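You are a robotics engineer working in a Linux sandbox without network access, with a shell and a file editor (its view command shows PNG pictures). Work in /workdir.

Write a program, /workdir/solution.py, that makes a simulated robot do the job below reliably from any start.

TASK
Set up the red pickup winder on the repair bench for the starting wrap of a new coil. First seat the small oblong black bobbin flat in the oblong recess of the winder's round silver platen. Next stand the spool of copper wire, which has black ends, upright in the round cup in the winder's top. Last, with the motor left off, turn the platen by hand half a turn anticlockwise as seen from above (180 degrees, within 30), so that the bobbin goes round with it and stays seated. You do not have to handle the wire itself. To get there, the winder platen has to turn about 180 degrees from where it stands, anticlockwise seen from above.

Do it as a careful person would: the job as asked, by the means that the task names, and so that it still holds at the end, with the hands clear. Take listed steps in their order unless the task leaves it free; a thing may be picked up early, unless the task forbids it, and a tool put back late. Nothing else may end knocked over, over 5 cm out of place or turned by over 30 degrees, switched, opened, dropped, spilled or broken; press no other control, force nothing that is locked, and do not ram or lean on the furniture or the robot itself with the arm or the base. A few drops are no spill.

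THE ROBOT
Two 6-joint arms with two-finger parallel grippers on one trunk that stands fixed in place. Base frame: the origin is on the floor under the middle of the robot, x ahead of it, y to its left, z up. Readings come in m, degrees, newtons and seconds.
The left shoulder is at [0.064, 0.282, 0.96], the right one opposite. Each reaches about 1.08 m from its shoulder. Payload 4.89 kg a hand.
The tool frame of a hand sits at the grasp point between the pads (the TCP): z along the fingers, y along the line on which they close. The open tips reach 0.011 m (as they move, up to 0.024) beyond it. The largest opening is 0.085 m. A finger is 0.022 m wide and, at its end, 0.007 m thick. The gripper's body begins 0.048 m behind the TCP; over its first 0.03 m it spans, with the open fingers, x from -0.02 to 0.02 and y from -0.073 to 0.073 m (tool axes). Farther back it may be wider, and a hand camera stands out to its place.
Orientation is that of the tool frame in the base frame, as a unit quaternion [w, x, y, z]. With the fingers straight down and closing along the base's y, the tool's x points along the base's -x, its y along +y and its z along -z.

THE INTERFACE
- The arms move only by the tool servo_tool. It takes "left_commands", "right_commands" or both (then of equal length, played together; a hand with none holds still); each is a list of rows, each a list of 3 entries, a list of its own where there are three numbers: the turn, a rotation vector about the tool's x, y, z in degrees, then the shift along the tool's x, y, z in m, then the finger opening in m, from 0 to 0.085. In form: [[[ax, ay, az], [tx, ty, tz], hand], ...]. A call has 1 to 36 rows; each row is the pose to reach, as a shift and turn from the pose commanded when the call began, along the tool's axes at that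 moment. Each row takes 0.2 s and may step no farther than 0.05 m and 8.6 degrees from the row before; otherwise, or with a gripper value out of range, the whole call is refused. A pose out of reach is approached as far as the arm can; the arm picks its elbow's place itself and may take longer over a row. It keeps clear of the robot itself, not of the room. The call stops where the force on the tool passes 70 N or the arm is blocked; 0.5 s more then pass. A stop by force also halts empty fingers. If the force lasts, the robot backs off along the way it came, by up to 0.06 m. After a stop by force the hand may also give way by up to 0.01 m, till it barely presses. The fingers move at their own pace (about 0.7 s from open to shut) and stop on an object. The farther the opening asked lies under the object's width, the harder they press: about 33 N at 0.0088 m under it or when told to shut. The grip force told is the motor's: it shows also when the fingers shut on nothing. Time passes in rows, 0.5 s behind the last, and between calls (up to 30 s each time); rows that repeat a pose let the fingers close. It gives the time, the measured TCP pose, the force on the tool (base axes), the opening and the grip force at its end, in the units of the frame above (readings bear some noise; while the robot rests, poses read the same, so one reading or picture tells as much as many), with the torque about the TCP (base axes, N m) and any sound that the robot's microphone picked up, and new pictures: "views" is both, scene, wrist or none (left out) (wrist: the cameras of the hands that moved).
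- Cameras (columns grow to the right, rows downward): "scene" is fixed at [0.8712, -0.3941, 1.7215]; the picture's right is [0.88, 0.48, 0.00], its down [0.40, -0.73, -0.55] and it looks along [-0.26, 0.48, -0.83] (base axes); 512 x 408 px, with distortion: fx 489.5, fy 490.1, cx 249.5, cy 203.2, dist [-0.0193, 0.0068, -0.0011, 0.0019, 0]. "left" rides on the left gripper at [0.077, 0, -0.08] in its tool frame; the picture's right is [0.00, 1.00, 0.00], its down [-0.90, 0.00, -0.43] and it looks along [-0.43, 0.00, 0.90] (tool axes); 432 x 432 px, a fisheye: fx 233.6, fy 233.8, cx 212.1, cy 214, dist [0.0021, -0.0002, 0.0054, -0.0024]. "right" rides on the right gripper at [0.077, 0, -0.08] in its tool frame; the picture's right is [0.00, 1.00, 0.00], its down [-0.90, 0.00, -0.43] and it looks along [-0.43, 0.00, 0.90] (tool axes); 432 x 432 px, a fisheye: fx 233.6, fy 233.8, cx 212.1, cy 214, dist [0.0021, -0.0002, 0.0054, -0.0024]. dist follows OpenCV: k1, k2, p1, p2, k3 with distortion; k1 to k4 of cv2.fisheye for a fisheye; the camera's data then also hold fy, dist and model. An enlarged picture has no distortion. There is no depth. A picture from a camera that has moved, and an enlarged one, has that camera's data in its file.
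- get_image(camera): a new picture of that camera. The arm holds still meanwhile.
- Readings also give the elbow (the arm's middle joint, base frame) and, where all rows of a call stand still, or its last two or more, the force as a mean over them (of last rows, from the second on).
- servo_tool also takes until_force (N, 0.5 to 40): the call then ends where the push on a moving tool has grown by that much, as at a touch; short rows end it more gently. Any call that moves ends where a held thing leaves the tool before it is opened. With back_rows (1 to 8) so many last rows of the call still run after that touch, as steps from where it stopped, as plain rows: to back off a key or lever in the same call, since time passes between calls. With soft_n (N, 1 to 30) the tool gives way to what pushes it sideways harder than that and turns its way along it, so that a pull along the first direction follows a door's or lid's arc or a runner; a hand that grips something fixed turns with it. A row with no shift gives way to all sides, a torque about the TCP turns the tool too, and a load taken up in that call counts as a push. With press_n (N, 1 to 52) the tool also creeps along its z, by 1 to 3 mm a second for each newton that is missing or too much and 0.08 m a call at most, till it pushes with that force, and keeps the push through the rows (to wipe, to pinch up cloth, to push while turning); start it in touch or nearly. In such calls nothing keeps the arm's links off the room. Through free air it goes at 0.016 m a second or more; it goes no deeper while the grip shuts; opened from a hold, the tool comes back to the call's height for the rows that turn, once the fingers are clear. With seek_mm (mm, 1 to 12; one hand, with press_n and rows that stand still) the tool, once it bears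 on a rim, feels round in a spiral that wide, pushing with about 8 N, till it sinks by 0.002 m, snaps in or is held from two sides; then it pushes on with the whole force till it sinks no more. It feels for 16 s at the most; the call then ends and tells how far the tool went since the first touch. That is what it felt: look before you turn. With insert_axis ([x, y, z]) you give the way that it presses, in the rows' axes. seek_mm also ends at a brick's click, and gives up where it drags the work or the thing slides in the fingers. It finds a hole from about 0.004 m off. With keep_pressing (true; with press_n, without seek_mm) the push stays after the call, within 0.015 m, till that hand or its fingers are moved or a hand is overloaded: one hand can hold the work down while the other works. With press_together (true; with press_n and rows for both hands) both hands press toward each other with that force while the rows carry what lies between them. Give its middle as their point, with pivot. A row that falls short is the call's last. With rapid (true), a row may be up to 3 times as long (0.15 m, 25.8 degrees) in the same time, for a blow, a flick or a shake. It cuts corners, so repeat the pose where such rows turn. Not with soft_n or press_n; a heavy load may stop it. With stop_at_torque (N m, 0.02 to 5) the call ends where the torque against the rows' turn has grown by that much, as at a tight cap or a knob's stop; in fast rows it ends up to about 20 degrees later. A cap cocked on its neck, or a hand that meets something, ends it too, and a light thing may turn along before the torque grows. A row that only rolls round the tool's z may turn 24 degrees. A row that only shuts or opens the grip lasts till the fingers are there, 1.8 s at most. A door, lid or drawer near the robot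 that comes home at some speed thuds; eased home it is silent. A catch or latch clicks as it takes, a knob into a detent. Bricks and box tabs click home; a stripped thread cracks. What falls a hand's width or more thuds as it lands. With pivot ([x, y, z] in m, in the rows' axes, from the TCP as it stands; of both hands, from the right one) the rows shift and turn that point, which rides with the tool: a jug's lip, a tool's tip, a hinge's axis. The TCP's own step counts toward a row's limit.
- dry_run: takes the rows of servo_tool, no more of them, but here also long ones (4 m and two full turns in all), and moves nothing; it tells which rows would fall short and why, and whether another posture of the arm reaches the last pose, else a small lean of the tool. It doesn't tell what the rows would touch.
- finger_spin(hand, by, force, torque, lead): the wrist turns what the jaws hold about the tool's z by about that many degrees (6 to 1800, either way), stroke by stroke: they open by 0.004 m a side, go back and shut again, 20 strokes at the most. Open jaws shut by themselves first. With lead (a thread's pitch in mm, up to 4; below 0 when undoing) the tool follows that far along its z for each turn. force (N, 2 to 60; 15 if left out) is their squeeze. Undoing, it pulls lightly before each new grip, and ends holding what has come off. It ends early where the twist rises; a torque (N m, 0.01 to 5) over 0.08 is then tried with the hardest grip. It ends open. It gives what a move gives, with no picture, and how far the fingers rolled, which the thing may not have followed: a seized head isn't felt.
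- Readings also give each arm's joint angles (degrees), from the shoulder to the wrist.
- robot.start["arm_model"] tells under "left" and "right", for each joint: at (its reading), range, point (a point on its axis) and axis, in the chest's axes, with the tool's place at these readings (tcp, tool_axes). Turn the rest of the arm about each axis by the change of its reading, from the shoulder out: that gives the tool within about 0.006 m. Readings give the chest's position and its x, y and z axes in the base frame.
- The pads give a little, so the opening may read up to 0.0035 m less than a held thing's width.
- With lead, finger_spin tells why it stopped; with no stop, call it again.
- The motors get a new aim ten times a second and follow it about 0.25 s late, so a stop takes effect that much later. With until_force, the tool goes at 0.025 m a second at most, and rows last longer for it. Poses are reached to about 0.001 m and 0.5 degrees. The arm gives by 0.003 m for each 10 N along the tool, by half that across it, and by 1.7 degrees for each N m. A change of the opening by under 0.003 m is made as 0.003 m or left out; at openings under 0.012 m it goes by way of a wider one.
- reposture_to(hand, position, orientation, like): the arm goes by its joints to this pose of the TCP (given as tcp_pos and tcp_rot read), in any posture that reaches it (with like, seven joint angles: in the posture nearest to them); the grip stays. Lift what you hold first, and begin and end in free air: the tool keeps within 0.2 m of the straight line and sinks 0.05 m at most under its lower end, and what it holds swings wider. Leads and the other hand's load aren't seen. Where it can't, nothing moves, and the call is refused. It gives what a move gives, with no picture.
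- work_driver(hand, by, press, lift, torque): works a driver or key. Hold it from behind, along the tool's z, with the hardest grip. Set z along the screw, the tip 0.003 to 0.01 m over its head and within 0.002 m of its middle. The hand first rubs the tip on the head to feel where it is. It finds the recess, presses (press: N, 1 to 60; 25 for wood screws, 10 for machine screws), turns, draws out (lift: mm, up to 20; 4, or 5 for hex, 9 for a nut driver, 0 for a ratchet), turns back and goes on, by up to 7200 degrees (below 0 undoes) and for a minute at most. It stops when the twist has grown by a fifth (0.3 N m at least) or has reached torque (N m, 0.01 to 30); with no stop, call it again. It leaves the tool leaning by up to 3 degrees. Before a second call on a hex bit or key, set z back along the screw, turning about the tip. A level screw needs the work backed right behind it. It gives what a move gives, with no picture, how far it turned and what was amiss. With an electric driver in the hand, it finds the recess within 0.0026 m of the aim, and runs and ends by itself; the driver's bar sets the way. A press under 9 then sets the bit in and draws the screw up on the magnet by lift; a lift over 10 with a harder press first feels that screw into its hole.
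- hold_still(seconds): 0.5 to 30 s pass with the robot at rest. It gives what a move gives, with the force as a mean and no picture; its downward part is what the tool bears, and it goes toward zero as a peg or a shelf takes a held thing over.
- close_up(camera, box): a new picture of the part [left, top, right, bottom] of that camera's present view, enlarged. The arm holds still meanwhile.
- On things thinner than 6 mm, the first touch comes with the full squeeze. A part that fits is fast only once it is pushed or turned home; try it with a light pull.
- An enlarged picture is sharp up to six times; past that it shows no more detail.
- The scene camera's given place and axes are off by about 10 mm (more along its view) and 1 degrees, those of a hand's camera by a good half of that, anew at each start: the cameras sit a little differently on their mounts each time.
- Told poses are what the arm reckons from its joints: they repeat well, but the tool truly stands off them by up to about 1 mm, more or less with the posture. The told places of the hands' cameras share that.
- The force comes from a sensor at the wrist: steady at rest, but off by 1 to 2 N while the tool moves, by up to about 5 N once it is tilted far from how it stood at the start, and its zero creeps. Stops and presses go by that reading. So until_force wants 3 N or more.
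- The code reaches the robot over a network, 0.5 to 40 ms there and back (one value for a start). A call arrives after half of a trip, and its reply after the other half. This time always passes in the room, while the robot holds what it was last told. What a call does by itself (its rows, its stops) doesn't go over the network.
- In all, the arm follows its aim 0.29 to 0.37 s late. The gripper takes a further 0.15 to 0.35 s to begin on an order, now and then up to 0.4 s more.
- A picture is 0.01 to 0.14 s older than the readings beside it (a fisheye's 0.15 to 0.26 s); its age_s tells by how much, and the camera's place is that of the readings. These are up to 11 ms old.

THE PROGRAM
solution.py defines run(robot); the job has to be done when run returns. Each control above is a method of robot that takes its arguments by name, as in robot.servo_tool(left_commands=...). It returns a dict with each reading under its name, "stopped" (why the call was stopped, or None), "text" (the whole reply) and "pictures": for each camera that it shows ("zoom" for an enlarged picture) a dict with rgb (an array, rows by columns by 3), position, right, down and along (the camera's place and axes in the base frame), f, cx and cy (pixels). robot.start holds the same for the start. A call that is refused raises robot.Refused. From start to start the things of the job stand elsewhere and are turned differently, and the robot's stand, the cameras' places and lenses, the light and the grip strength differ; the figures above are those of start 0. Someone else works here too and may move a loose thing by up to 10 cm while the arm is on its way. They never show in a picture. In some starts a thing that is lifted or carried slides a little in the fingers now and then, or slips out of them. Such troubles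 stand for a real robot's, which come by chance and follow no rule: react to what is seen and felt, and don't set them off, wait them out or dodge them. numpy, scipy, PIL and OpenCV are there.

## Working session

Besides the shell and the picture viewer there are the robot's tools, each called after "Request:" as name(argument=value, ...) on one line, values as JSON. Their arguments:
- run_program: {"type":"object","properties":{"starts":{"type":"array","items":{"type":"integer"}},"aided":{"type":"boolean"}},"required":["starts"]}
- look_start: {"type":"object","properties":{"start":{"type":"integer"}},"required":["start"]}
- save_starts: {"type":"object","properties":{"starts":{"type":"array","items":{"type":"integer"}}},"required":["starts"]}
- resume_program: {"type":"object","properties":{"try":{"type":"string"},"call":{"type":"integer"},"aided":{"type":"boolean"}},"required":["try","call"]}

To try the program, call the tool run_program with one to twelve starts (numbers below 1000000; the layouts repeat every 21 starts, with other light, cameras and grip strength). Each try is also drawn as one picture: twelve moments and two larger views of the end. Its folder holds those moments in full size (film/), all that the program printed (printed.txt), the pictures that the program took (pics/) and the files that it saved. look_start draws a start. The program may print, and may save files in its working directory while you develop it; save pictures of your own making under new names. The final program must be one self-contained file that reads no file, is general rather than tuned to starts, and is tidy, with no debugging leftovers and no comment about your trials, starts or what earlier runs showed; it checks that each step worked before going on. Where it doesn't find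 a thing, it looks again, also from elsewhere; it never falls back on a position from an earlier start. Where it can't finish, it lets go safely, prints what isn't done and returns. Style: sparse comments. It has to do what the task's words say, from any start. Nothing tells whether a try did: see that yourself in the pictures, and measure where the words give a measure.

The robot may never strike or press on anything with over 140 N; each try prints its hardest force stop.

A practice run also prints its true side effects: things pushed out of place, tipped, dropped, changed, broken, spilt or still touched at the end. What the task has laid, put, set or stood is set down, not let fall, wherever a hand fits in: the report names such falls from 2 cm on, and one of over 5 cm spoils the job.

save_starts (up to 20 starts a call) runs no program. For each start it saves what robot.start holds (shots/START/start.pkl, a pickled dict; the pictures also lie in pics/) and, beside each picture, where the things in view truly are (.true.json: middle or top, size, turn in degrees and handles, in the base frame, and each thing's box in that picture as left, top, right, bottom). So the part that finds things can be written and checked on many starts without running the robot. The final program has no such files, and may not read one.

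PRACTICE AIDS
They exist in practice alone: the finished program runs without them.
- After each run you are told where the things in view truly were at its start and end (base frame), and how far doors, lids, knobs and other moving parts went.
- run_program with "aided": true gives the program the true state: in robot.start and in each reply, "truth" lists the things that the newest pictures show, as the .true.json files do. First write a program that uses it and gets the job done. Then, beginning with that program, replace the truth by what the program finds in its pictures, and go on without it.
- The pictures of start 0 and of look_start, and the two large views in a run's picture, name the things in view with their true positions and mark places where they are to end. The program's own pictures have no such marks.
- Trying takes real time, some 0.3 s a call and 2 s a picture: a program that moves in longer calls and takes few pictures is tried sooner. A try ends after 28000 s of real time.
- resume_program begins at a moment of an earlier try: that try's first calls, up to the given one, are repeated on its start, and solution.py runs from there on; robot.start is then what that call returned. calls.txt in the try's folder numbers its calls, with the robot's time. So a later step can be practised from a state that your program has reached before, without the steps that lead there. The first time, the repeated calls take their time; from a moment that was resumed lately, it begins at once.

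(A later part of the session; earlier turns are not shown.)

Request:
run_program(starts=[100,101,102,103,104,105,106,107,108,109])

```text
start 100: the program ran to its end; ended at 260 s after 115 calls; force stops 0; side effects: none; picture: runs/022_start100/film.png
truly, at the start (base frame, m): pickup bobbin middle [0.435, 0.257, 0.829], turned 166.0 degrees; winder platen recess top [0.85, 0.025, 0.893], turned -90.0 degrees; copper wire spool middle [0.339, -0.123, 0.847], turned -75.0 degrees; winder spool cup top [0.875, -0.125, 0.865], turned -90.0 degrees; winder platen middle [0.85, 0.025, 0.89], turned to -0.0 degrees (shut 0.0, open 360.0); cable tester test button middle [0.608, 0.232, 0.868], slid to -0.0 (shut 0.0, open 0.002); pickup winder run switch middle [0.765, -0.145, 0.885], turned to -7.0 degrees (shut -7.0, open 7.0); yellow patch cable middle [0.512, -0.012, 0.823]; pickup winder speed knob middle [0.77, -0.075, 0.888], turned to 0.0 degrees (shut 0.0, open 270.0); rechargeable aa cell middle [0.621, 0.157, 0.848], turned -90.0 degrees; nine volt battery middle [0.621, 0.013, 0.846], turned -90.0 degrees; green patch cable middle [0.512, 0.239, 0.823]; cable tester middle [0.63, 0.27, 0.842], turned -90.0 degrees; rechargeable aa cell middle [0.621, 0.121, 0.848], turned -90.0 degrees; component tester clamp lever middle [0.655, 0.385, 0.88], turned to 0.0 degrees (shut 0.0, open 70.0); el eighty-four valve middle [0.669, 0.128, 0.86], turned -90.0 degrees
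truly, at the end (base frame, m): pickup bobbin middle [0.849, 0.024, 0.902], turned 87.0 degrees; winder platen recess top [0.85, 0.025, 0.893], turned 86.0 degrees; copper wire spool middle [0.876, -0.125, 0.892], turned -45.0 degrees; winder spool cup top [0.875, -0.125, 0.865], turned -90.0 degrees; winder platen middle [0.85, 0.025, 0.89], turned to 176.0 degrees (shut 0.0, open 360.0); cable tester test button middle [0.608, 0.232, 0.868], slid to -0.0 (shut 0.0, open 0.002); rechargeable aa cell middle [0.621, 0.157, 0.848], turned -90.0 degrees; rechargeable aa cell middle [0.621, 0.121, 0.848], turned -90.0 degrees; cable tester middle [0.63, 0.27, 0.842], turned -90.0 degrees; el eighty-four valve middle [0.669, 0.128, 0.86], turned -90.0 degrees; green patch cable middle [0.512, 0.239, 0.823]; twelve ax seven valve middle [0.669, 0.157, 0.85], turned -90.0 degrees; six v six valve middle [0.669, 0.099, 0.865], turned -90.0 degrees; alkaline aa cell middle [0.621, 0.085, 0.848], turned -90.0 degrees; yellow patch cable first jack middle [0.535, 0.11, 0.827], turned -1.0 degrees; yellow patch cable second jack middle [0.49, 0.11, 0.827], turned -1.0 degrees
truly, parts that move: winder platen turns from 0 (shut) to 360 (open) degrees: -0 at the start, -0 to 176.2 on the way, 176 at the end; cable tester test button slides from 0 (shut) to 2 (open) mm: -0 at the start, -0 to -0 on the way, -0 at the end; pickup winder run switch turns from -7 (shut) to 7 (open) degrees: -7 at the start, -7 to -7 on the way, -7 at the end; pickup winder speed knob turns from 0 (shut) to 270 (open) degrees: 0 at the start, 0 to 0 on the way, 0 at the end; component tester clamp lever turns from 0 (shut) to 70 (open) degrees: 0 at the start, 0 to 0 on the way, 0 at the end; pickup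 winder reset button slides from 0 (shut) to 2 (open) mm: -0 at the start, -0 to -0 on the way, -0 at the end; valve tester test button slides from 0 (shut) to 2 (open) mm: -0 at the start, -0 to -0 on the way, -0 at the end; valve tester needle turns from 0 (shut) to 84 (open) degrees: 0 at the start, 0 to 0 on the way, 0 at the end
The platen has turned by 176 degrees.
Done.

start 101: the program ran to its end; ended at 209 s after 96 calls; force stops 0; side effects: none; picture: runs/022_start101/film.png
truly, at the start (base frame, m): pickup bobbin middle [0.384, 0.253, 0.829], turned -138.0 degrees; winder platen recess top [0.9, 0.075, 0.893], turned -90.0 degrees; copper wire spool middle [0.578, -0.152, 0.847], turned -142.0 degrees; winder spool cup top [0.925, -0.075, 0.865], turned -90.0 degrees; winder platen middle [0.9, 0.075, 0.89], turned to -0.0 degrees (shut 0.0, open 360.0); cable tester test button middle [0.658, 0.282, 0.868], slid to -0.0 (shut 0.0, open 0.002); yellow patch cable second jack middle [0.54, 0.16, 0.827], turned -1.0 degrees; green patch cable middle [0.562, 0.289, 0.823]; yellow patch cable first jack middle [0.585, 0.16, 0.827], turned -1.0 degrees; rechargeable aa cell middle [0.671, 0.207, 0.848], turned -90.0 degrees; rechargeable aa cell middle [0.671, 0.171, 0.848], turned -90.0 degrees; alkaline aa cell middle [0.671, 0.135, 0.848], turned -90.0 degrees; cable tester middle [0.68, 0.32, 0.842], turned -90.0 degrees; el eighty-four valve middle [0.719, 0.178, 0.86], turned -90.0 degrees; six v six valve middle [0.719, 0.149, 0.865], turned -90.0 degrees; nine volt battery middle [0.671, 0.099, 0.846], turned -90.0 degrees
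truly, at the end (base frame, m): pickup bobbin middle [0.899, 0.075, 0.902], turned 82.0 degrees; winder platen recess top [0.9, 0.075, 0.893], turned 82.0 degrees; copper wire spool middle [0.926, -0.076, 0.892], turned -126.0 degrees; winder spool cup top [0.925, -0.075, 0.865], turned -90.0 degrees; winder platen middle [0.9, 0.075, 0.89], turned to 171.8 degrees (shut 0.0, open 360.0); cable tester test button middle [0.658, 0.282, 0.868], slid to -0.0 (shut 0.0, open 0.002); yellow patch cable second jack middle [0.54, 0.16, 0.827], turned -1.0 degrees; rechargeable aa cell middle [0.671, 0.207, 0.848], turned -90.0 degrees; rechargeable aa cell middle [0.671, 0.171, 0.848], turned -90.0 degrees; yellow patch cable first jack middle [0.585, 0.16, 0.827], turned -1.0 degrees; alkaline aa cell middle [0.671, 0.135, 0.848], turned -90.0 degrees; green patch cable middle [0.562, 0.289, 0.823]; six v six valve middle [0.719, 0.149, 0.865], turned -90.0 degrees; el eighty-four valve middle [0.719, 0.178, 0.86], turned -90.0 degrees; nine volt battery middle [0.671, 0.099, 0.846], turned -90.0 degrees; twelve ax seven valve middle [0.719, 0.207, 0.85], turned -90.0 degrees
truly, parts that move: winder platen turns from 0 (shut) to 360 (open) degrees: -0 at the start, -0 to 171.9 on the way, 171.8 at the end; cable tester test button slides from 0 (shut) to 2 (open) mm: -0 at the start, -0 to -0 on the way, -0 at the end; pickup winder reset button slides from 0 (shut) to 2 (open) mm: -0 at the start, -0 to -0 on the way, -0 at the end; pickup winder speed knob turns from 0 (shut) to 270 (open) degrees: 0 at the start, 0 to 0 on the way, 0 at the end; pickup winder run switch turns from -7 (shut) to 7 (open) degrees: -7 at the start, -7 to -7 on the way, -7 at the end;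 valve tester test button slides from 0 (shut) to 2 (open) mm: -0 at the start, -0 to -0 on the way, -0 at the end; valve tester needle turns from 0 (shut) to 84 (open) degrees: 0 at the start, 0 to 0 on the way, 0 at the end; component tester test button slides from 0 (shut) to 2 (open) mm: -0 at the start, -0 to -0 on the way, -0 at the end
The platen has turned by 172 degrees.
Done.

start 102: the program ran to its end; ended at 285 s after 138 calls; force stops 0; side effects: none; picture: runs/022_start102/film.png
truly, at the start (base frame, m): pickup bobbin middle [0.478, -0.006, 0.829], turned -146.0 degrees; winder platen recess top [0.9, 0.125, 0.893], turned -90.0 degrees; copper wire spool middle [0.339, 0.091, 0.847], turned -119.0 degrees; winder spool cup top [0.925, -0.025, 0.865], turned -90.0 degrees; winder platen middle [0.9, 0.125, 0.89], turned to -0.0 degrees (shut 0.0, open 360.0); cable tester test button middle [0.658, 0.332, 0.868], slid to -0.0 (shut 0.0, open 0.002); green patch cable middle [0.562, 0.339, 0.823]; cable tester middle [0.68, 0.37, 0.842], turned -90.0 degrees; green patch cable second jack middle [0.54, 0.46, 0.827], turned -179.0 degrees; green patch cable first jack middle [0.585, 0.46, 0.827], turned 0.0 degrees; component tester clamp lever middle [0.705, 0.485, 0.88], turned to 0.0 degrees (shut 0.0, open 70.0); rechargeable aa cell middle [0.671, 0.257, 0.848], turned -90.0 degrees; component tester test button middle [0.622, 0.51, 0.851], slid to -0.0 (shut 0.0, open 0.002); rechargeable aa cell middle [0.671, 0.221, 0.848], turned -90.0 degrees; yellow patch cable second jack middle [0.54, 0.21, 0.827], turned -1.0 degrees; yellow patch cable first jack middle [0.585, 0.21, 0.827], turned -1.0 degrees
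truly, at the end (base frame, m): pickup bobbin middle [0.9, 0.125, 0.902], turned 89.0 degrees; winder platen recess top [0.9, 0.125, 0.893], turned 89.0 degrees; copper wire spool middle [0.926, -0.026, 0.892], turned -72.0 degrees; winder spool cup top [0.925, -0.025, 0.865], turned -90.0 degrees; winder platen middle [0.9, 0.125, 0.89], turned to 178.8 degrees (shut 0.0, open 360.0); yellow patch cable second jack middle [0.54, 0.21, 0.827], turned -1.0 degrees; yellow patch cable first jack middle [0.585, 0.21, 0.827], turned -1.0 degrees; alkaline aa cell middle [0.671, 0.185, 0.848], turned -90.0 degrees; rechargeable aa cell middle [0.671, 0.221, 0.848], turned -90.0 degrees; rechargeable aa cell middle [0.671, 0.257, 0.848], turned -90.0 degrees; nine volt battery middle [0.671, 0.149, 0.846], turned -90.0 degrees; cable tester test button middle [0.658, 0.332, 0.868], slid to -0.0 (shut 0.0, open 0.002); six v six valve middle [0.719, 0.199, 0.865], turned -90.0 degrees; nine volt battery middle [0.671, 0.113, 0.846], turned -90.0 degrees; el eighty-four valve middle [0.719, 0.228, 0.86], turned -90.0 degrees; yellow patch cable middle [0.562, 0.088, 0.823]
truly, parts that move: winder platen turns from 0 (shut) to 360 (open) degrees: -0 at the start, -0 to 178.9 on the way, 178.8 at the end; cable tester test button slides from 0 (shut) to 2 (open) mm: -0 at the start, -0 to -0 on the way, -0 at the end; component tester clamp lever turns from 0 (shut) to 70 (open) degrees: 0 at the start, 0 to 0 on the way, 0 at the end; component tester test button slides from 0 (shut) to 2 (open) mm: -0 at the start, -0 to -0 on the way, -0 at the end; pickup winder reset button slides from 0 (shut) to 2 (open) mm: -0 at the start, -0 to -0 on the way, -0 at the end; pickup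 winder speed knob turns from 0 (shut) to 270 (open) degrees: 0 at the start, 0 to 0 on the way, 0 at the end; pickup winder run switch turns from -7 (shut) to 7 (open) degrees: -7 at the start, -7 to -7 on the way, -7 at the end; valve tester test button slides from 0 (shut) to 2 (open) mm: -0 at the start, -0 to -0 on the way, -0 at the end
With the spool: the spool is not in the fingers.
The platen has turned by 179 degrees.
Done.

start 103: the program ran to its end; ended at 215 s after 96 calls; force stops 0; side effects: none; picture: runs/022_start103/film.png
truly, at the start (base frame, m): pickup bobbin middle [0.413, -0.213, 0.829], turned 171.0 degrees; winder platen recess top [0.85, 0.025, 0.893], turned -90.0 degrees; copper wire spool middle [0.344, -0.005, 0.847], turned -165.0 degrees; winder spool cup top [0.875, -0.125, 0.865], turned -90.0 degrees; winder platen middle [0.85, 0.025, 0.89], turned to -0.0 degrees (shut 0.0, open 360.0); cable tester test button middle [0.608, 0.232, 0.868], slid to -0.0 (shut 0.0, open 0.002); component tester clamp lever middle [0.655, 0.385, 0.88], turned to 0.0 degrees (shut 0.0, open 70.0); valve tester type knob middle [0.795, 0.31, 0.898], turned to 0.0 degrees (shut 0.0, open 270.0); valve tester test button middle [0.795, 0.22, 0.893], slid to -0.0 (shut 0.0, open 0.002); cable tester middle [0.63, 0.27, 0.842], turned -90.0 degrees; valve tester power switch middle [0.795, 0.38, 0.895], turned to -7.0 degrees (shut -7.0, open 7.0); rechargeable aa cell middle [0.621, 0.157, 0.848], turned -90.0 degrees; twelve ax seven valve middle [0.669, 0.157, 0.85], turned -90.0 degrees; el eighty-four valve middle [0.669, 0.128, 0.86], turned -90.0 degrees; component tester test button middle [0.572, 0.41, 0.851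], slid to -0.0 (shut 0.0, open 0.002); rechargeable aa cell middle [0.621, 0.121, 0.848], turned -90.0 degrees
truly, at the end (base frame, m): pickup bobbin middle [0.85, 0.025, 0.902], turned 89.0 degrees; winder platen recess top [0.85, 0.025, 0.893], turned 87.0 degrees; copper wire spool middle [0.876, -0.126, 0.892], turned -124.0 degrees; winder spool cup top [0.875, -0.125, 0.865], turned -90.0 degrees; winder platen middle [0.85, 0.025, 0.89], turned to 177.5 degrees (shut 0.0, open 360.0); cable tester test button middle [0.608, 0.232, 0.868], slid to -0.0 (shut 0.0, open 0.002); rechargeable aa cell middle [0.621, 0.157, 0.848], turned -90.0 degrees; rechargeable aa cell middle [0.621, 0.121, 0.848], turned -90.0 degrees; cable tester middle [0.63, 0.27, 0.842], turned -90.0 degrees; el eighty-four valve middle [0.669, 0.128, 0.86], turned -90.0 degrees; green patch cable middle [0.512, 0.239, 0.823]; alkaline aa cell middle [0.621, 0.085, 0.848], turned -90.0 degrees; twelve ax seven valve middle [0.669, 0.157, 0.85], turned -90.0 degrees; six v six valve middle [0.669, 0.099, 0.865], turned -90.0 degrees; yellow patch cable first jack middle [0.535, 0.11, 0.827], turned -1.0 degrees; yellow patch cable second jack middle [0.49, 0.11, 0.827], turned -1.0 degrees
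truly, parts that move: winder platen turns from 0 (shut) to 360 (open) degrees: -0 at the start, -0 to 177.6 on the way, 177.5 at the end; cable tester test button slides from 0 (shut) to 2 (open) mm: -0 at the start, -0 to -0 on the way, -0 at the end; component tester clamp lever turns from 0 (shut) to 70 (open) degrees: 0 at the start, 0 to 0 on the way, 0 at the end; valve tester type knob turns from 0 (shut) to 270 (open) degrees: 0 at the start, 0 to 0 on the way, 0 at the end; valve tester test button slides from 0 (shut) to 2 (open) mm: -0 at the start, -0 to -0 on the way, -0 at the end; valve tester power switch turns from -7 (shut) to 7 (open) degrees: -7 at the start, -7 to -7 on the way, -7 at the end; component tester test button slides from 0 (shut) to 2 (open) mm: -0 at the start, -0 to -0 on the way, -0 at the end; pickup winder reset button slides from 0 (shut) to 2 (open) mm: -0 at the start, -0 to -0 on the way, -0 at the end
The platen has turned by 178 degrees.
Done.

start 104: the program ran to its end; ended at 235 s after 101 calls; force stops 0; side effects: none; picture: runs/022_start104/film.png
truly, at the start (base frame, m): pickup bobbin middle [0.445, 0.229, 0.829], turned 174.0 degrees; winder platen recess top [0.95, 0.075, 0.893], turned -90.0 degrees; copper wire spool middle [0.33, -0.153, 0.847], turned 7.0 degrees; winder spool cup top [0.975, -0.075, 0.865], turned -90.0 degrees; winder platen middle [0.95, 0.075, 0.89], turned to -0.0 degrees (shut 0.0, open 360.0); yellow patch cable second jack middle [0.59, 0.16, 0.827], turned -1.0 degrees; green patch cable middle [0.612, 0.289, 0.823]; cable tester test button middle [0.708, 0.282, 0.868], slid to -0.0 (shut 0.0, open 0.002); yellow patch cable first jack middle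 [0.635, 0.16, 0.827], turned -1.0 degrees; green patch cable second jack middle [0.59, 0.41, 0.827], turned -179.0 degrees; rechargeable aa cell middle [0.721, 0.207, 0.848], turned -90.0 degrees; rechargeable aa cell middle [0.721, 0.171, 0.848], turned -90.0 degrees; green patch cable first jack middle [0.635, 0.41, 0.827], turned 0.0 degrees; alkaline aa cell middle [0.721, 0.135, 0.848], turned -90.0 degrees; cable tester middle [0.73, 0.32, 0.842], turned -90.0 degrees; nine volt battery middle [0.721, 0.099, 0.846], turned -90.0 degrees
truly, at the end (base frame, m): pickup bobbin middle [0.949, 0.075, 0.902], turned 88.0 degrees; winder platen recess top [0.95, 0.075, 0.893], turned 88.0 degrees; copper wire spool middle [0.976, -0.076, 0.892], turned 36.0 degrees; winder spool cup top [0.975, -0.075, 0.865], turned -90.0 degrees; winder platen middle [0.95, 0.075, 0.89], turned to 177.9 degrees (shut 0.0, open 360.0); yellow patch cable second jack middle [0.59, 0.16, 0.827], turned -1.0 degrees; cable tester test button middle [0.708, 0.282, 0.868], slid to -0.0 (shut 0.0, open 0.002); yellow patch cable first jack middle [0.635, 0.16, 0.827], turned -1.0 degrees; green patch cable middle [0.612, 0.289, 0.823]; rechargeable aa cell middle [0.721, 0.207, 0.848], turned -90.0 degrees; rechargeable aa cell middle [0.721, 0.171, 0.848], turned -90.0 degrees; alkaline aa cell middle [0.721, 0.135, 0.848], turned -90.0 degrees; nine volt battery middle [0.721, 0.099, 0.846], turned -90.0 degrees; six v six valve middle [0.769, 0.149, 0.865], turned -90.0 degrees; el eighty-four valve middle [0.769, 0.178, 0.86], turned -90.0 degrees; yellow patch cable middle [0.612, 0.038, 0.823]
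truly, parts that move: winder platen turns from 0 (shut) to 360 (open) degrees: -0 at the start, -0 to 178 on the way, 177.9 at the end; cable tester test button slides from 0 (shut) to 2 (open) mm: -0 at the start, -0 to -0 on the way, -0 at the end; pickup winder reset button slides from 0 (shut) to 2 (open) mm: -0 at the start, -0 to -0 on the way, -0 at the end; pickup winder speed knob turns from 0 (shut) to 270 (open) degrees: 0 at the start, 0 to 0 on the way, 0 at the end; valve tester test button slides from 0 (shut) to 2 (open) mm: -0 at the start, -0 to -0 on the way, -0 at the end; pickup winder run switch turns from -7 (shut) to 7 (open) degrees: -7 at the start, -7 to -7 on the way, -7 at the end; repair bench right drawer slides from 0 (shut) to 352 (open) mm: 0 at the start, 0 to 0 on the way, 0 at the end; component tester test button slides from 0 (shut) to 2 (open) mm: -0 at the start, -0 to -0 on the way, -0 at the end
The platen has turned by 178 degrees.
Done.

start 105: the program ran to its end; ended at 200 s after 94 calls; force stops 0; side effects: none; picture: runs/022_start105/film.png
truly, at the start (base frame, m): pickup bobbin middle [0.41, -0.037, 0.829], turned -11.0 degrees; winder platen recess top [0.9, 0.125, 0.893], turned -90.0 degrees; copper wire spool middle [0.587, -0.089, 0.847], turned -65.0 degrees; winder spool cup top [0.925, -0.025, 0.865], turned -90.0 degrees; winder platen middle [0.9, 0.125, 0.89], turned to -0.0 degrees (shut 0.0, open 360.0); cable tester test button middle [0.658, 0.332, 0.868], slid to -0.0 (shut 0.0, open 0.002); component tester clamp lever middle [0.705, 0.485, 0.88], turned to 0.0 degrees (shut 0.0, open 70.0); cable tester middle [0.68, 0.37, 0.842], turned -90.0 degrees; rechargeable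 aa cell middle [0.671, 0.257, 0.848], turned -90.0 degrees; green patch cable middle [0.562, 0.339, 0.823]; rechargeable aa cell middle [0.671, 0.221, 0.848], turned -90.0 degrees; component tester test button middle [0.622, 0.51, 0.851], slid to -0.0 (shut 0.0, open 0.002); green patch cable first jack middle [0.585, 0.46, 0.827], turned -1.0 degrees; twelve ax seven valve middle [0.719, 0.257, 0.85], turned -90.0 degrees; el eighty-four valve middle [0.719, 0.228, 0.86], turned -90.0 degrees; green patch cable second jack middle [0.54, 0.46, 0.827], turned -179.0 degrees
truly, at the end (base frame, m): pickup bobbin middle [0.899, 0.125, 0.902], turned -95.0 degrees; winder platen recess top [0.9, 0.125, 0.893], turned 85.0 degrees; copper wire spool middle [0.926, -0.025, 0.892], turned -50.0 degrees; winder spool cup top [0.925, -0.025, 0.865], turned -90.0 degrees; winder platen middle [0.9, 0.125, 0.89], turned to 174.8 degrees (shut 0.0, open 360.0); yellow patch cable second jack middle [0.54, 0.21, 0.827], turned -1.0 degrees; yellow patch cable first jack middle [0.585, 0.21, 0.827], turned -1.0 degrees; alkaline aa cell middle [0.671, 0.185, 0.848], turned -90.0 degrees; rechargeable aa cell middle [0.671, 0.221, 0.848], turned -90.0 degrees; rechargeable aa cell middle [0.671, 0.257, 0.848], turned -90.0 degrees; nine volt battery middle [0.671, 0.149, 0.846], turned -90.0 degrees; cable tester test button middle [0.658, 0.332, 0.868], slid to -0.0 (shut 0.0, open 0.002); six v six valve middle [0.719, 0.199, 0.865], turned -90.0 degrees; nine volt battery middle [0.671, 0.113, 0.846], turned -90.0 degrees; el eighty-four valve middle [0.719, 0.228, 0.86], turned -90.0 degrees; yellow patch cable middle [0.562, 0.088, 0.823]
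truly, parts that move: winder platen turns from 0 (shut) to 360 (open) degrees: -0 at the start, -0.1 to 174.9 on the way, 174.8 at the end; cable tester test button slides from 0 (shut) to 2 (open) mm: -0 at the start, -0 to -0 on the way, -0 at the end; component tester clamp lever turns from 0 (shut) to 70 (open) degrees: 0 at the start, 0 to 0 on the way, 0 at the end; component tester test button slides from 0 (shut) to 2 (open) mm: -0 at the start, -0 to -0 on the way, -0 at the end; pickup winder reset button slides from 0 (shut) to 2 (open) mm: -0 at the start, -0 to -0 on the way, -0 at the end; pickup winder speed knob turns from 0 (shut) to 270 (open) degrees: 0 at the start, 0 to 0 on the way, 0 at the end; pickup winder run switch turns from -7 (shut) to 7 (open) degrees: -7 at the start, -7 to -7 on the way, -7 at the end; valve tester test button slides from 0 (shut) to 2 (open) mm: -0 at the start, -0 to -0 on the way, -0 at the end
The platen has turned by 175 degrees.
Done.

start 106: the program ran to its end; ended at 203 s after 94 calls; force stops 0; side effects: none; picture: runs/022_start106/film.png
truly, at the start (base frame, m): pickup bobbin middle [0.495, 0.109, 0.829], turned -105.0 degrees; winder platen recess top [0.95, 0.075, 0.893], turned -90.0 degrees; copper wire spool middle [0.711, -0.103, 0.847], turned -108.0 degrees; winder spool cup top [0.975, -0.075, 0.865], turned -90.0 degrees; winder platen middle [0.95, 0.075, 0.89], turned to -0.0 degrees (shut 0.0, open 360.0); yellow patch cable second jack middle [0.59, 0.16, 0.827], turned -1.0 degrees; yellow patch cable first jack middle [0.635, 0.16, 0.827], turned -1.0 degrees; cable tester test button middle [0.708, 0.282, 0.868], slid to -0.0 (shut 0.0, open 0.002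); green patch cable middle [0.612, 0.289, 0.823]; rechargeable aa cell middle [0.721, 0.171, 0.848], turned -90.0 degrees; rechargeable aa cell middle [0.721, 0.207, 0.848], turned -90.0 degrees; alkaline aa cell middle [0.721, 0.135, 0.848], turned -90.0 degrees; yellow patch cable middle [0.612, 0.038, 0.823]; nine volt battery middle [0.721, 0.099, 0.846], turned -90.0 degrees; six v six valve middle [0.769, 0.149, 0.865], turned -90.0 degrees; nine volt battery middle [0.721, 0.063, 0.846], turned -90.0 degrees
truly, at the end (base frame, m): pickup bobbin middle [0.949, 0.076, 0.902], turned 87.0 degrees; winder platen recess top [0.95, 0.075, 0.893], turned 86.0 degrees; copper wire spool middle [0.975, -0.076, 0.892], turned -107.0 degrees; winder spool cup top [0.975, -0.075, 0.865], turned -90.0 degrees; winder platen middle [0.95, 0.075, 0.89], turned to 176.5 degrees (shut 0.0, open 360.0); yellow patch cable second jack middle [0.59, 0.16, 0.827], turned -1.0 degrees; cable tester test button middle [0.708, 0.282, 0.868], slid to -0.0 (shut 0.0, open 0.002); yellow patch cable first jack middle [0.635, 0.16, 0.827], turned -1.0 degrees; green patch cable middle [0.612, 0.289, 0.823]; rechargeable aa cell middle [0.721, 0.207, 0.848], turned -90.0 degrees; rechargeable aa cell middle [0.721, 0.171, 0.848], turned -90.0 degrees; alkaline aa cell middle [0.721, 0.135, 0.848], turned -90.0 degrees; nine volt battery middle [0.721, 0.099, 0.846], turned -90.0 degrees; six v six valve middle [0.769, 0.149, 0.865], turned -90.0 degrees; el eighty-four valve middle [0.769, 0.178, 0.86], turned -90.0 degrees; yellow patch cable middle [0.612, 0.038, 0.823]
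truly, parts that move: winder platen turns from 0 (shut) to 360 (open) degrees: -0 at the start, -0.1 to 176.5 on the way, 176.5 at the end; cable tester test button slides from 0 (shut) to 2 (open) mm: -0 at the start, -0 to -0 on the way, -0 at the end; pickup winder reset button slides from 0 (shut) to 2 (open) mm: -0 at the start, -0 to -0 on the way, -0 at the end; pickup winder speed knob turns from 0 (shut) to 270 (open) degrees: 0 at the start, 0 to 0 on the way, 0 at the end; valve tester test button slides from 0 (shut) to 2 (open) mm: -0 at the start, -0 to -0 on the way, -0 at the end; pickup winder run switch turns from -7 (shut) to 7 (open) degrees: -7 at the start, -7 to -7 on the way, -7 at the end; valve tester needle turns from 0 (shut) to 84 (open) degrees: 0 at the start, 0 to 0 on the way, 0 at the end
The platen has turned by 176 degrees.
Done.

start 107: the program ran to its end; ended at 210 s after 96 calls; force stops 0; side effects: none; picture: runs/022_start107/film.png
truly, at the start (base frame, m): pickup bobbin middle [0.433, 0.155, 0.829], turned -172.0 degrees; winder platen recess top [0.9, 0.025, 0.893], turned -90.0 degrees; copper wire spool middle [0.288, -0.194, 0.847], turned 98.0 degrees; winder spool cup top [0.925, -0.125, 0.865], turned -90.0 degrees; winder platen middle [0.9, 0.025, 0.89], turned to -0.0 degrees (shut 0.0, open 360.0); cable tester test button middle [0.658, 0.232, 0.868], slid to -0.0 (shut 0.0, open 0.002); rechargeable aa cell middle [0.671, 0.157, 0.848], turned -90.0 degrees; rechargeable aa cell middle [0.671, 0.121, 0.848], turned -90.0 degrees; green patch cable middle [0.562, 0.239, 0.823]; yellow patch cable first jack middle [0.585, 0.11, 0.827], turned -1.0 degrees; yellow patch cable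 second jack middle [0.54, 0.11, 0.827], turned -1.0 degrees; cable tester middle [0.68, 0.27, 0.842], turned -90.0 degrees; alkaline aa cell middle [0.671, 0.085, 0.848], turned -90.0 degrees; el eighty-four valve middle [0.719, 0.128, 0.86], turned -90.0 degrees; six v six valve middle [0.719, 0.099, 0.865], turned -90.0 degrees; twelve ax seven valve middle [0.719, 0.157, 0.85], turned -90.0 degrees
truly, at the end (base frame, m): pickup bobbin middle [0.899, 0.024, 0.902], turned 84.0 degrees; winder platen recess top [0.9, 0.025, 0.893], turned 84.0 degrees; copper wire spool middle [0.926, -0.126, 0.892], turned 127.0 degrees; winder spool cup top [0.925, -0.125, 0.865], turned -90.0 degrees; winder platen middle [0.9, 0.025, 0.89], turned to 173.6 degrees (shut 0.0, open 360.0); cable tester test button middle [0.658, 0.232, 0.868], slid to -0.0 (shut 0.0, open 0.002); green patch cable middle [0.562, 0.239, 0.823]; rechargeable aa cell middle [0.671, 0.157, 0.848], turned -90.0 degrees; rechargeable aa cell middle [0.671, 0.121, 0.848], turned -90.0 degrees; yellow patch cable second jack middle [0.54, 0.11, 0.827], turned -1.0 degrees; yellow patch cable first jack middle [0.585, 0.11, 0.827], turned -1.0 degrees; cable tester middle [0.68, 0.27, 0.842], turned -90.0 degrees; alkaline aa cell middle [0.671, 0.085, 0.848], turned -90.0 degrees; el eighty-four valve middle [0.719, 0.128, 0.86], turned -90.0 degrees; twelve ax seven valve middle [0.719, 0.157, 0.85], turned -90.0 degrees; six v six valve middle [0.719, 0.099, 0.865], turned -90.0 degrees
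truly, parts that move: winder platen turns from 0 (shut) to 360 (open) degrees: -0 at the start, -0 to 173.8 on the way, 173.6 at the end; cable tester test button slides from 0 (shut) to 2 (open) mm: -0 at the start, -0 to -0 on the way, -0 at the end; pickup winder reset button slides from 0 (shut) to 2 (open) mm: -0 at the start, -0 to -0 on the way, -0 at the end; pickup winder speed knob turns from 0 (shut) to 270 (open) degrees: 0 at the start, 0 to 0 on the way, 0 at the end; valve tester test button slides from 0 (shut) to 2 (open) mm: -0 at the start, -0 to -0 on the way, -0 at the end; pickup winder run switch turns from -7 (shut) to 7 (open) degrees: -7 at the start, -7 to -7 on the way, -7 at the end; valve tester needle turns from 0 (shut) to 84 (open) degrees: 0 at the start, 0 to 0 on the way, 0 at the end; repair bench right drawer slides from 0 (shut) to 352 (open) mm: 0 at the start, 0 to 0 on the way, 0 at the end
The platen has turned by 174 degrees.
Done.

start 108: the program ran to its end; ended at 221 s after 102 calls; force stops 0; side effects: none; picture: runs/022_start108/film.png
truly, at the start (base frame, m): pickup bobbin middle [0.328, -0.094, 0.829], turned 45.0 degrees; winder platen recess top [0.85, 0.075, 0.893], turned -90.0 degrees; copper wire spool middle [0.617, -0.073, 0.847], turned -59.0 degrees; winder spool cup top [0.875, -0.075, 0.865], turned -90.0 degrees; winder platen middle [0.85, 0.075, 0.89], turned to -0.0 degrees (shut 0.0, open 360.0); cable tester test button middle [0.608, 0.282, 0.868], slid to -0.0 (shut 0.0, open 0.002); rechargeable aa cell middle [0.621, 0.207, 0.848], turned -90.0 degrees; rechargeable aa cell middle [0.621, 0.171, 0.848], turned -90.0 degrees; alkaline aa cell middle [0.621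, 0.135, 0.848], turned -90.0 degrees; six v six valve middle [0.669, 0.149, 0.865], turned -90.0 degrees; el eighty-four valve middle [0.669, 0.178, 0.86], turned -90.0 degrees; yellow patch cable first jack middle [0.535, 0.16, 0.827], turned -1.0 degrees; yellow patch cable second jack middle [0.49, 0.16, 0.827], turned -1.0 degrees; nine volt battery middle [0.621, 0.099, 0.846], turned -90.0 degrees; twelve ax seven valve middle [0.669, 0.207, 0.85], turned -90.0 degrees; green patch cable middle [0.512, 0.289, 0.823]
truly, at the end (base frame, m): pickup bobbin middle [0.849, 0.075, 0.902], turned -96.0 degrees; winder platen recess top [0.85, 0.075, 0.893], turned 84.0 degrees; copper wire spool middle [0.874, -0.075, 0.892], turned -37.0 degrees; winder spool cup top [0.875, -0.075, 0.865], turned -90.0 degrees; winder platen middle [0.85, 0.075, 0.89], turned to 173.9 degrees (shut 0.0, open 360.0); cable tester test button middle [0.608, 0.282, 0.868], slid to -0.0 (shut 0.0, open 0.002); rechargeable aa cell middle [0.621, 0.207, 0.848], turned -90.0 degrees; rechargeable aa cell middle [0.621, 0.171, 0.848], turned -90.0 degrees; alkaline aa cell middle [0.621, 0.135, 0.848], turned -90.0 degrees; six v six valve middle [0.669, 0.149, 0.865], turned -90.0 degrees; el eighty-four valve middle [0.669, 0.178, 0.86], turned -90.0 degrees; yellow patch cable first jack middle [0.535, 0.16, 0.827], turned -1.0 degrees; twelve ax seven valve middle [0.669, 0.207, 0.85], turned -90.0 degrees; nine volt battery middle [0.621, 0.099, 0.846], turned -90.0 degrees; yellow patch cable second jack middle [0.49, 0.16, 0.827], turned -1.0 degrees; green patch cable middle [0.512, 0.289, 0.823]
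truly, parts that move: winder platen turns from 0 (shut) to 360 (open) degrees: -0 at the start, -0.2 to 174.1 on the way, 173.9 at the end; cable tester test button slides from 0 (shut) to 2 (open) mm: -0 at the start, -0 to -0 on the way, -0 at the end; pickup winder reset button slides from 0 (shut) to 2 (open) mm: -0 at the start, -0 to -0 on the way, -0 at the end; pickup winder speed knob turns from 0 (shut) to 270 (open) degrees: 0 at the start, 0 to 0 on the way, 0 at the end; pickup winder run switch turns from -7 (shut) to 7 (open) degrees: -7 at the start, -7 to -7 on the way, -7 at the end; valve tester test button slides from 0 (shut) to 2 (open) mm: -0 at the start, -0 to -0 on the way, -0 at the end; valve tester needle turns from 0 (shut) to 84 (open) degrees: 0 at the start, 0 to 0 on the way, 0 at the end
The platen has turned by 174 degrees.
Done.

start 109: the program ran to its end; ended at 204 s after 96 calls; force stops 0; side effects: none; picture: runs/022_start109/film.png
truly, at the start (base frame, m): pickup bobbin middle [0.349, 0.094, 0.829], turned 115.0 degrees; winder platen recess top [0.9, 0.075, 0.893], turned -90.0 degrees; copper wire spool middle [0.712, -0.046, 0.847], turned -4.0 degrees; winder spool cup top [0.925, -0.075, 0.865], turned -90.0 degrees; winder platen middle [0.9, 0.075, 0.89], turned to -0.0 degrees (shut 0.0, open 360.0); yellow patch cable second jack middle [0.54, 0.16, 0.827], turned -1.0 degrees; cable tester test button middle [0.658, 0.282, 0.868], slid to -0.0 (shut 0.0, open 0.002); yellow patch cable first jack middle [0.585, 0.16, 0.827], turned -1.0 degrees; rechargeable aa cell middle [0.671, 0.207, 0.848], turned -90.0 degrees; rechargeable aa cell middle [0.671, 0.171, 0.848], turned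 -90.0 degrees; alkaline aa cell middle [0.671, 0.135, 0.848], turned -90.0 degrees; green patch cable middle [0.562, 0.289, 0.823]; nine volt battery middle [0.671, 0.099, 0.846], turned -90.0 degrees; six v six valve middle [0.719, 0.149, 0.865], turned -90.0 degrees; el eighty-four valve middle [0.719, 0.178, 0.86], turned -90.0 degrees; nine volt battery middle [0.671, 0.063, 0.846], turned -90.0 degrees
truly, at the end (base frame, m): pickup bobbin middle [0.899, 0.075, 0.902], turned 90.0 degrees; winder platen recess top [0.9, 0.075, 0.893], turned 89.0 degrees; copper wire spool middle [0.926, -0.076, 0.892], turned -4.0 degrees; winder spool cup top [0.925, -0.075, 0.865], turned -90.0 degrees; winder platen middle [0.9, 0.075, 0.89], turned to 179.1 degrees (shut 0.0, open 360.0); cable tester test button middle [0.658, 0.282, 0.868], slid to -0.0 (shut 0.0, open 0.002); rechargeable aa cell middle [0.671, 0.207, 0.848], turned -90.0 degrees; yellow patch cable second jack middle [0.54, 0.16, 0.827], turned -1.0 degrees; rechargeable aa cell middle [0.671, 0.171, 0.848], turned -90.0 degrees; yellow patch cable first jack middle [0.585, 0.16, 0.827], turned -1.0 degrees; alkaline aa cell middle [0.671, 0.135, 0.848], turned -90.0 degrees; green patch cable middle [0.562, 0.289, 0.823]; six v six valve middle [0.719, 0.149, 0.865], turned -90.0 degrees; el eighty-four valve middle [0.719, 0.178, 0.86], turned -90.0 degrees; nine volt battery middle [0.671, 0.099, 0.846], turned -90.0 degrees; twelve ax seven valve middle [0.719, 0.207, 0.85], turned -90.0 degrees
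truly, parts that move: winder platen turns from 0 (shut) to 360 (open) degrees: -0 at the start, -0.2 to 179.1 on the way, 179.1 at the end; cable tester test button slides from 0 (shut) to 2 (open) mm: -0 at the start, -0 to -0 on the way, -0 at the end; pickup winder reset button slides from 0 (shut) to 2 (open) mm: -0 at the start, -0 to -0 on the way, -0 at the end; pickup winder speed knob turns from 0 (shut) to 270 (open) degrees: 0 at the start, 0 to 0 on the way, 0 at the end; pickup winder run switch turns from -7 (shut) to 7 (open) degrees: -7 at the start, -7 to -7 on the way, -7 at the end; valve tester test button slides from 0 (shut) to 2 (open) mm: -0 at the start, -0 to -0 on the way, -0 at the end; valve tester needle turns from 0 (shut) to 84 (open) degrees: 0 at the start, 0 to 0 on the way, 0 at the end
The platen has turned by 179 degrees.
Done.
```

View /workdir/runs/022_start102/film.png

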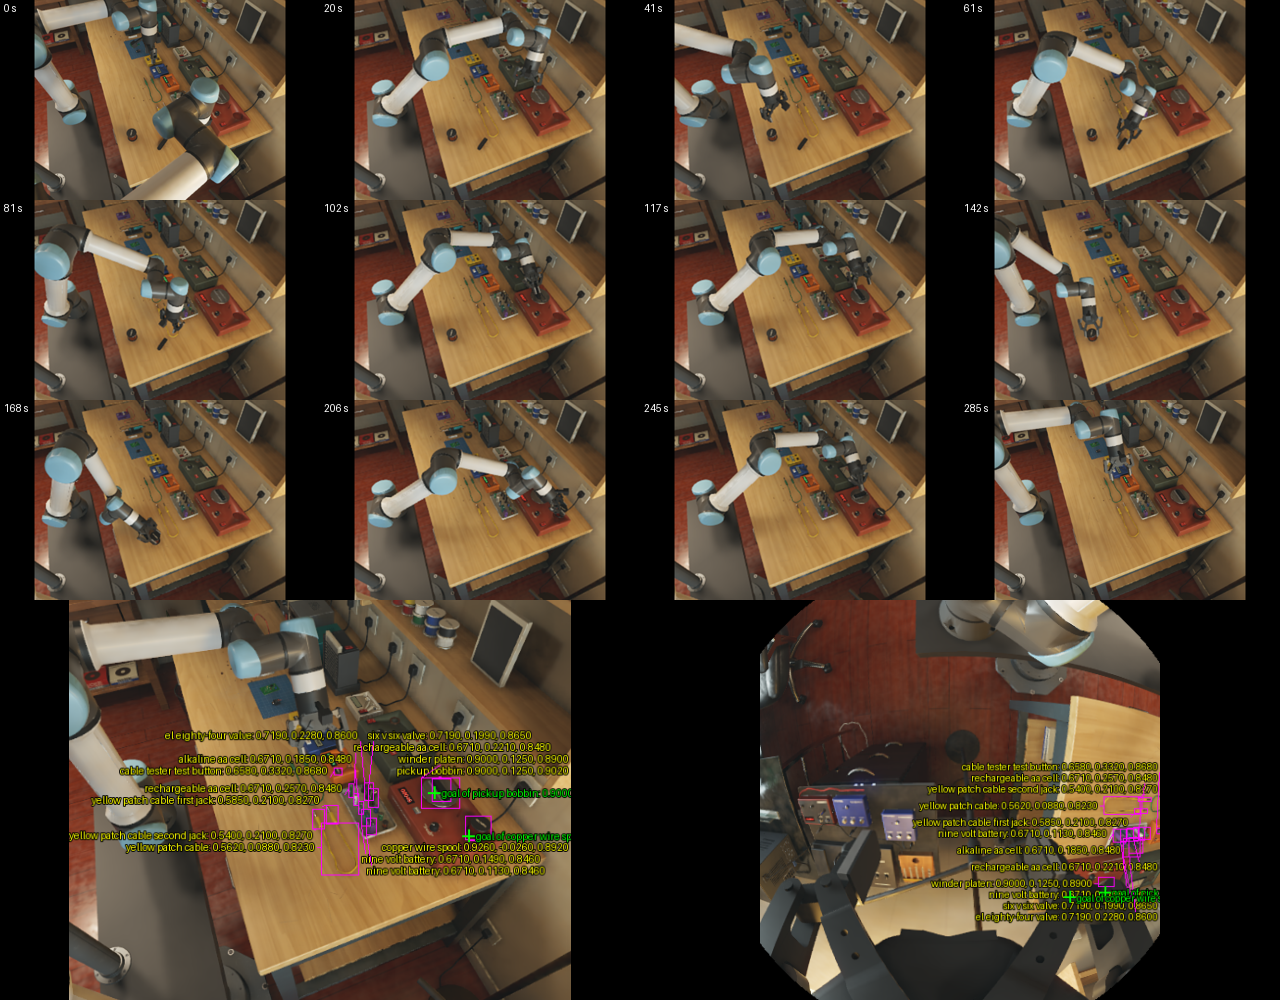

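```bash
cd /workdir && cp solution.py good_022.py && cat runs/022_start102/calls.txt | cut -c1-170 | sed -n 50,100p
```

```text
50 94.2 s servo_tool
51 94.2 s get_image
52 102.1 s servo_tool
53 102.1 s get_image
54 105.1 s servo_tool
55 106.5 s servo_tool
56 110.3 s servo_tool
57 111.6 s servo_tool
58 113.8 s servo_tool
59 115.5 s servo_tool
60 117.0 s servo_tool
61 117.0 s get_image
62 123.4 s servo_tool
63 123.4 s get_image
64 127.5 s servo_tool
65 127.5 s get_image
66 128.8 s servo_tool
67 133.1 s servo_tool
68 133.2 s get_image
69 136.4 s servo_tool
70 136.4 s get_image
71 139.5 s servo_tool
72 141.6 s servo_tool
73 143.9 s servo_tool
74 143.9 s get_image
75 147.6 s servo_tool
76 149.9 s servo_tool
77 151.8 s servo_tool
78 154.6 s servo_tool
79 154.6 s get_image
80 156.1 s servo_tool
81 159.7 s servo_tool
82 159.7 s get_image
83 162.9 s servo_tool
84 162.9 s get_image
85 166.0 s servo_tool
86 168.3 s servo_tool
87 170.6 s servo_tool
88 170.6 s get_image
89 173.7 s servo_tool
90 174.9 s servo_tool
91 177.2 s servo_tool
92 178.5 s servo_tool
93 181.4 s servo_tool
94 181.5 s get_image
95 182.8 s servo_tool
96 185.7 s servo_tool
97 185.8 s get_image
98 189.0 s servo_tool
99 189.0 s get_image
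100 192.1 s servo_tool
```

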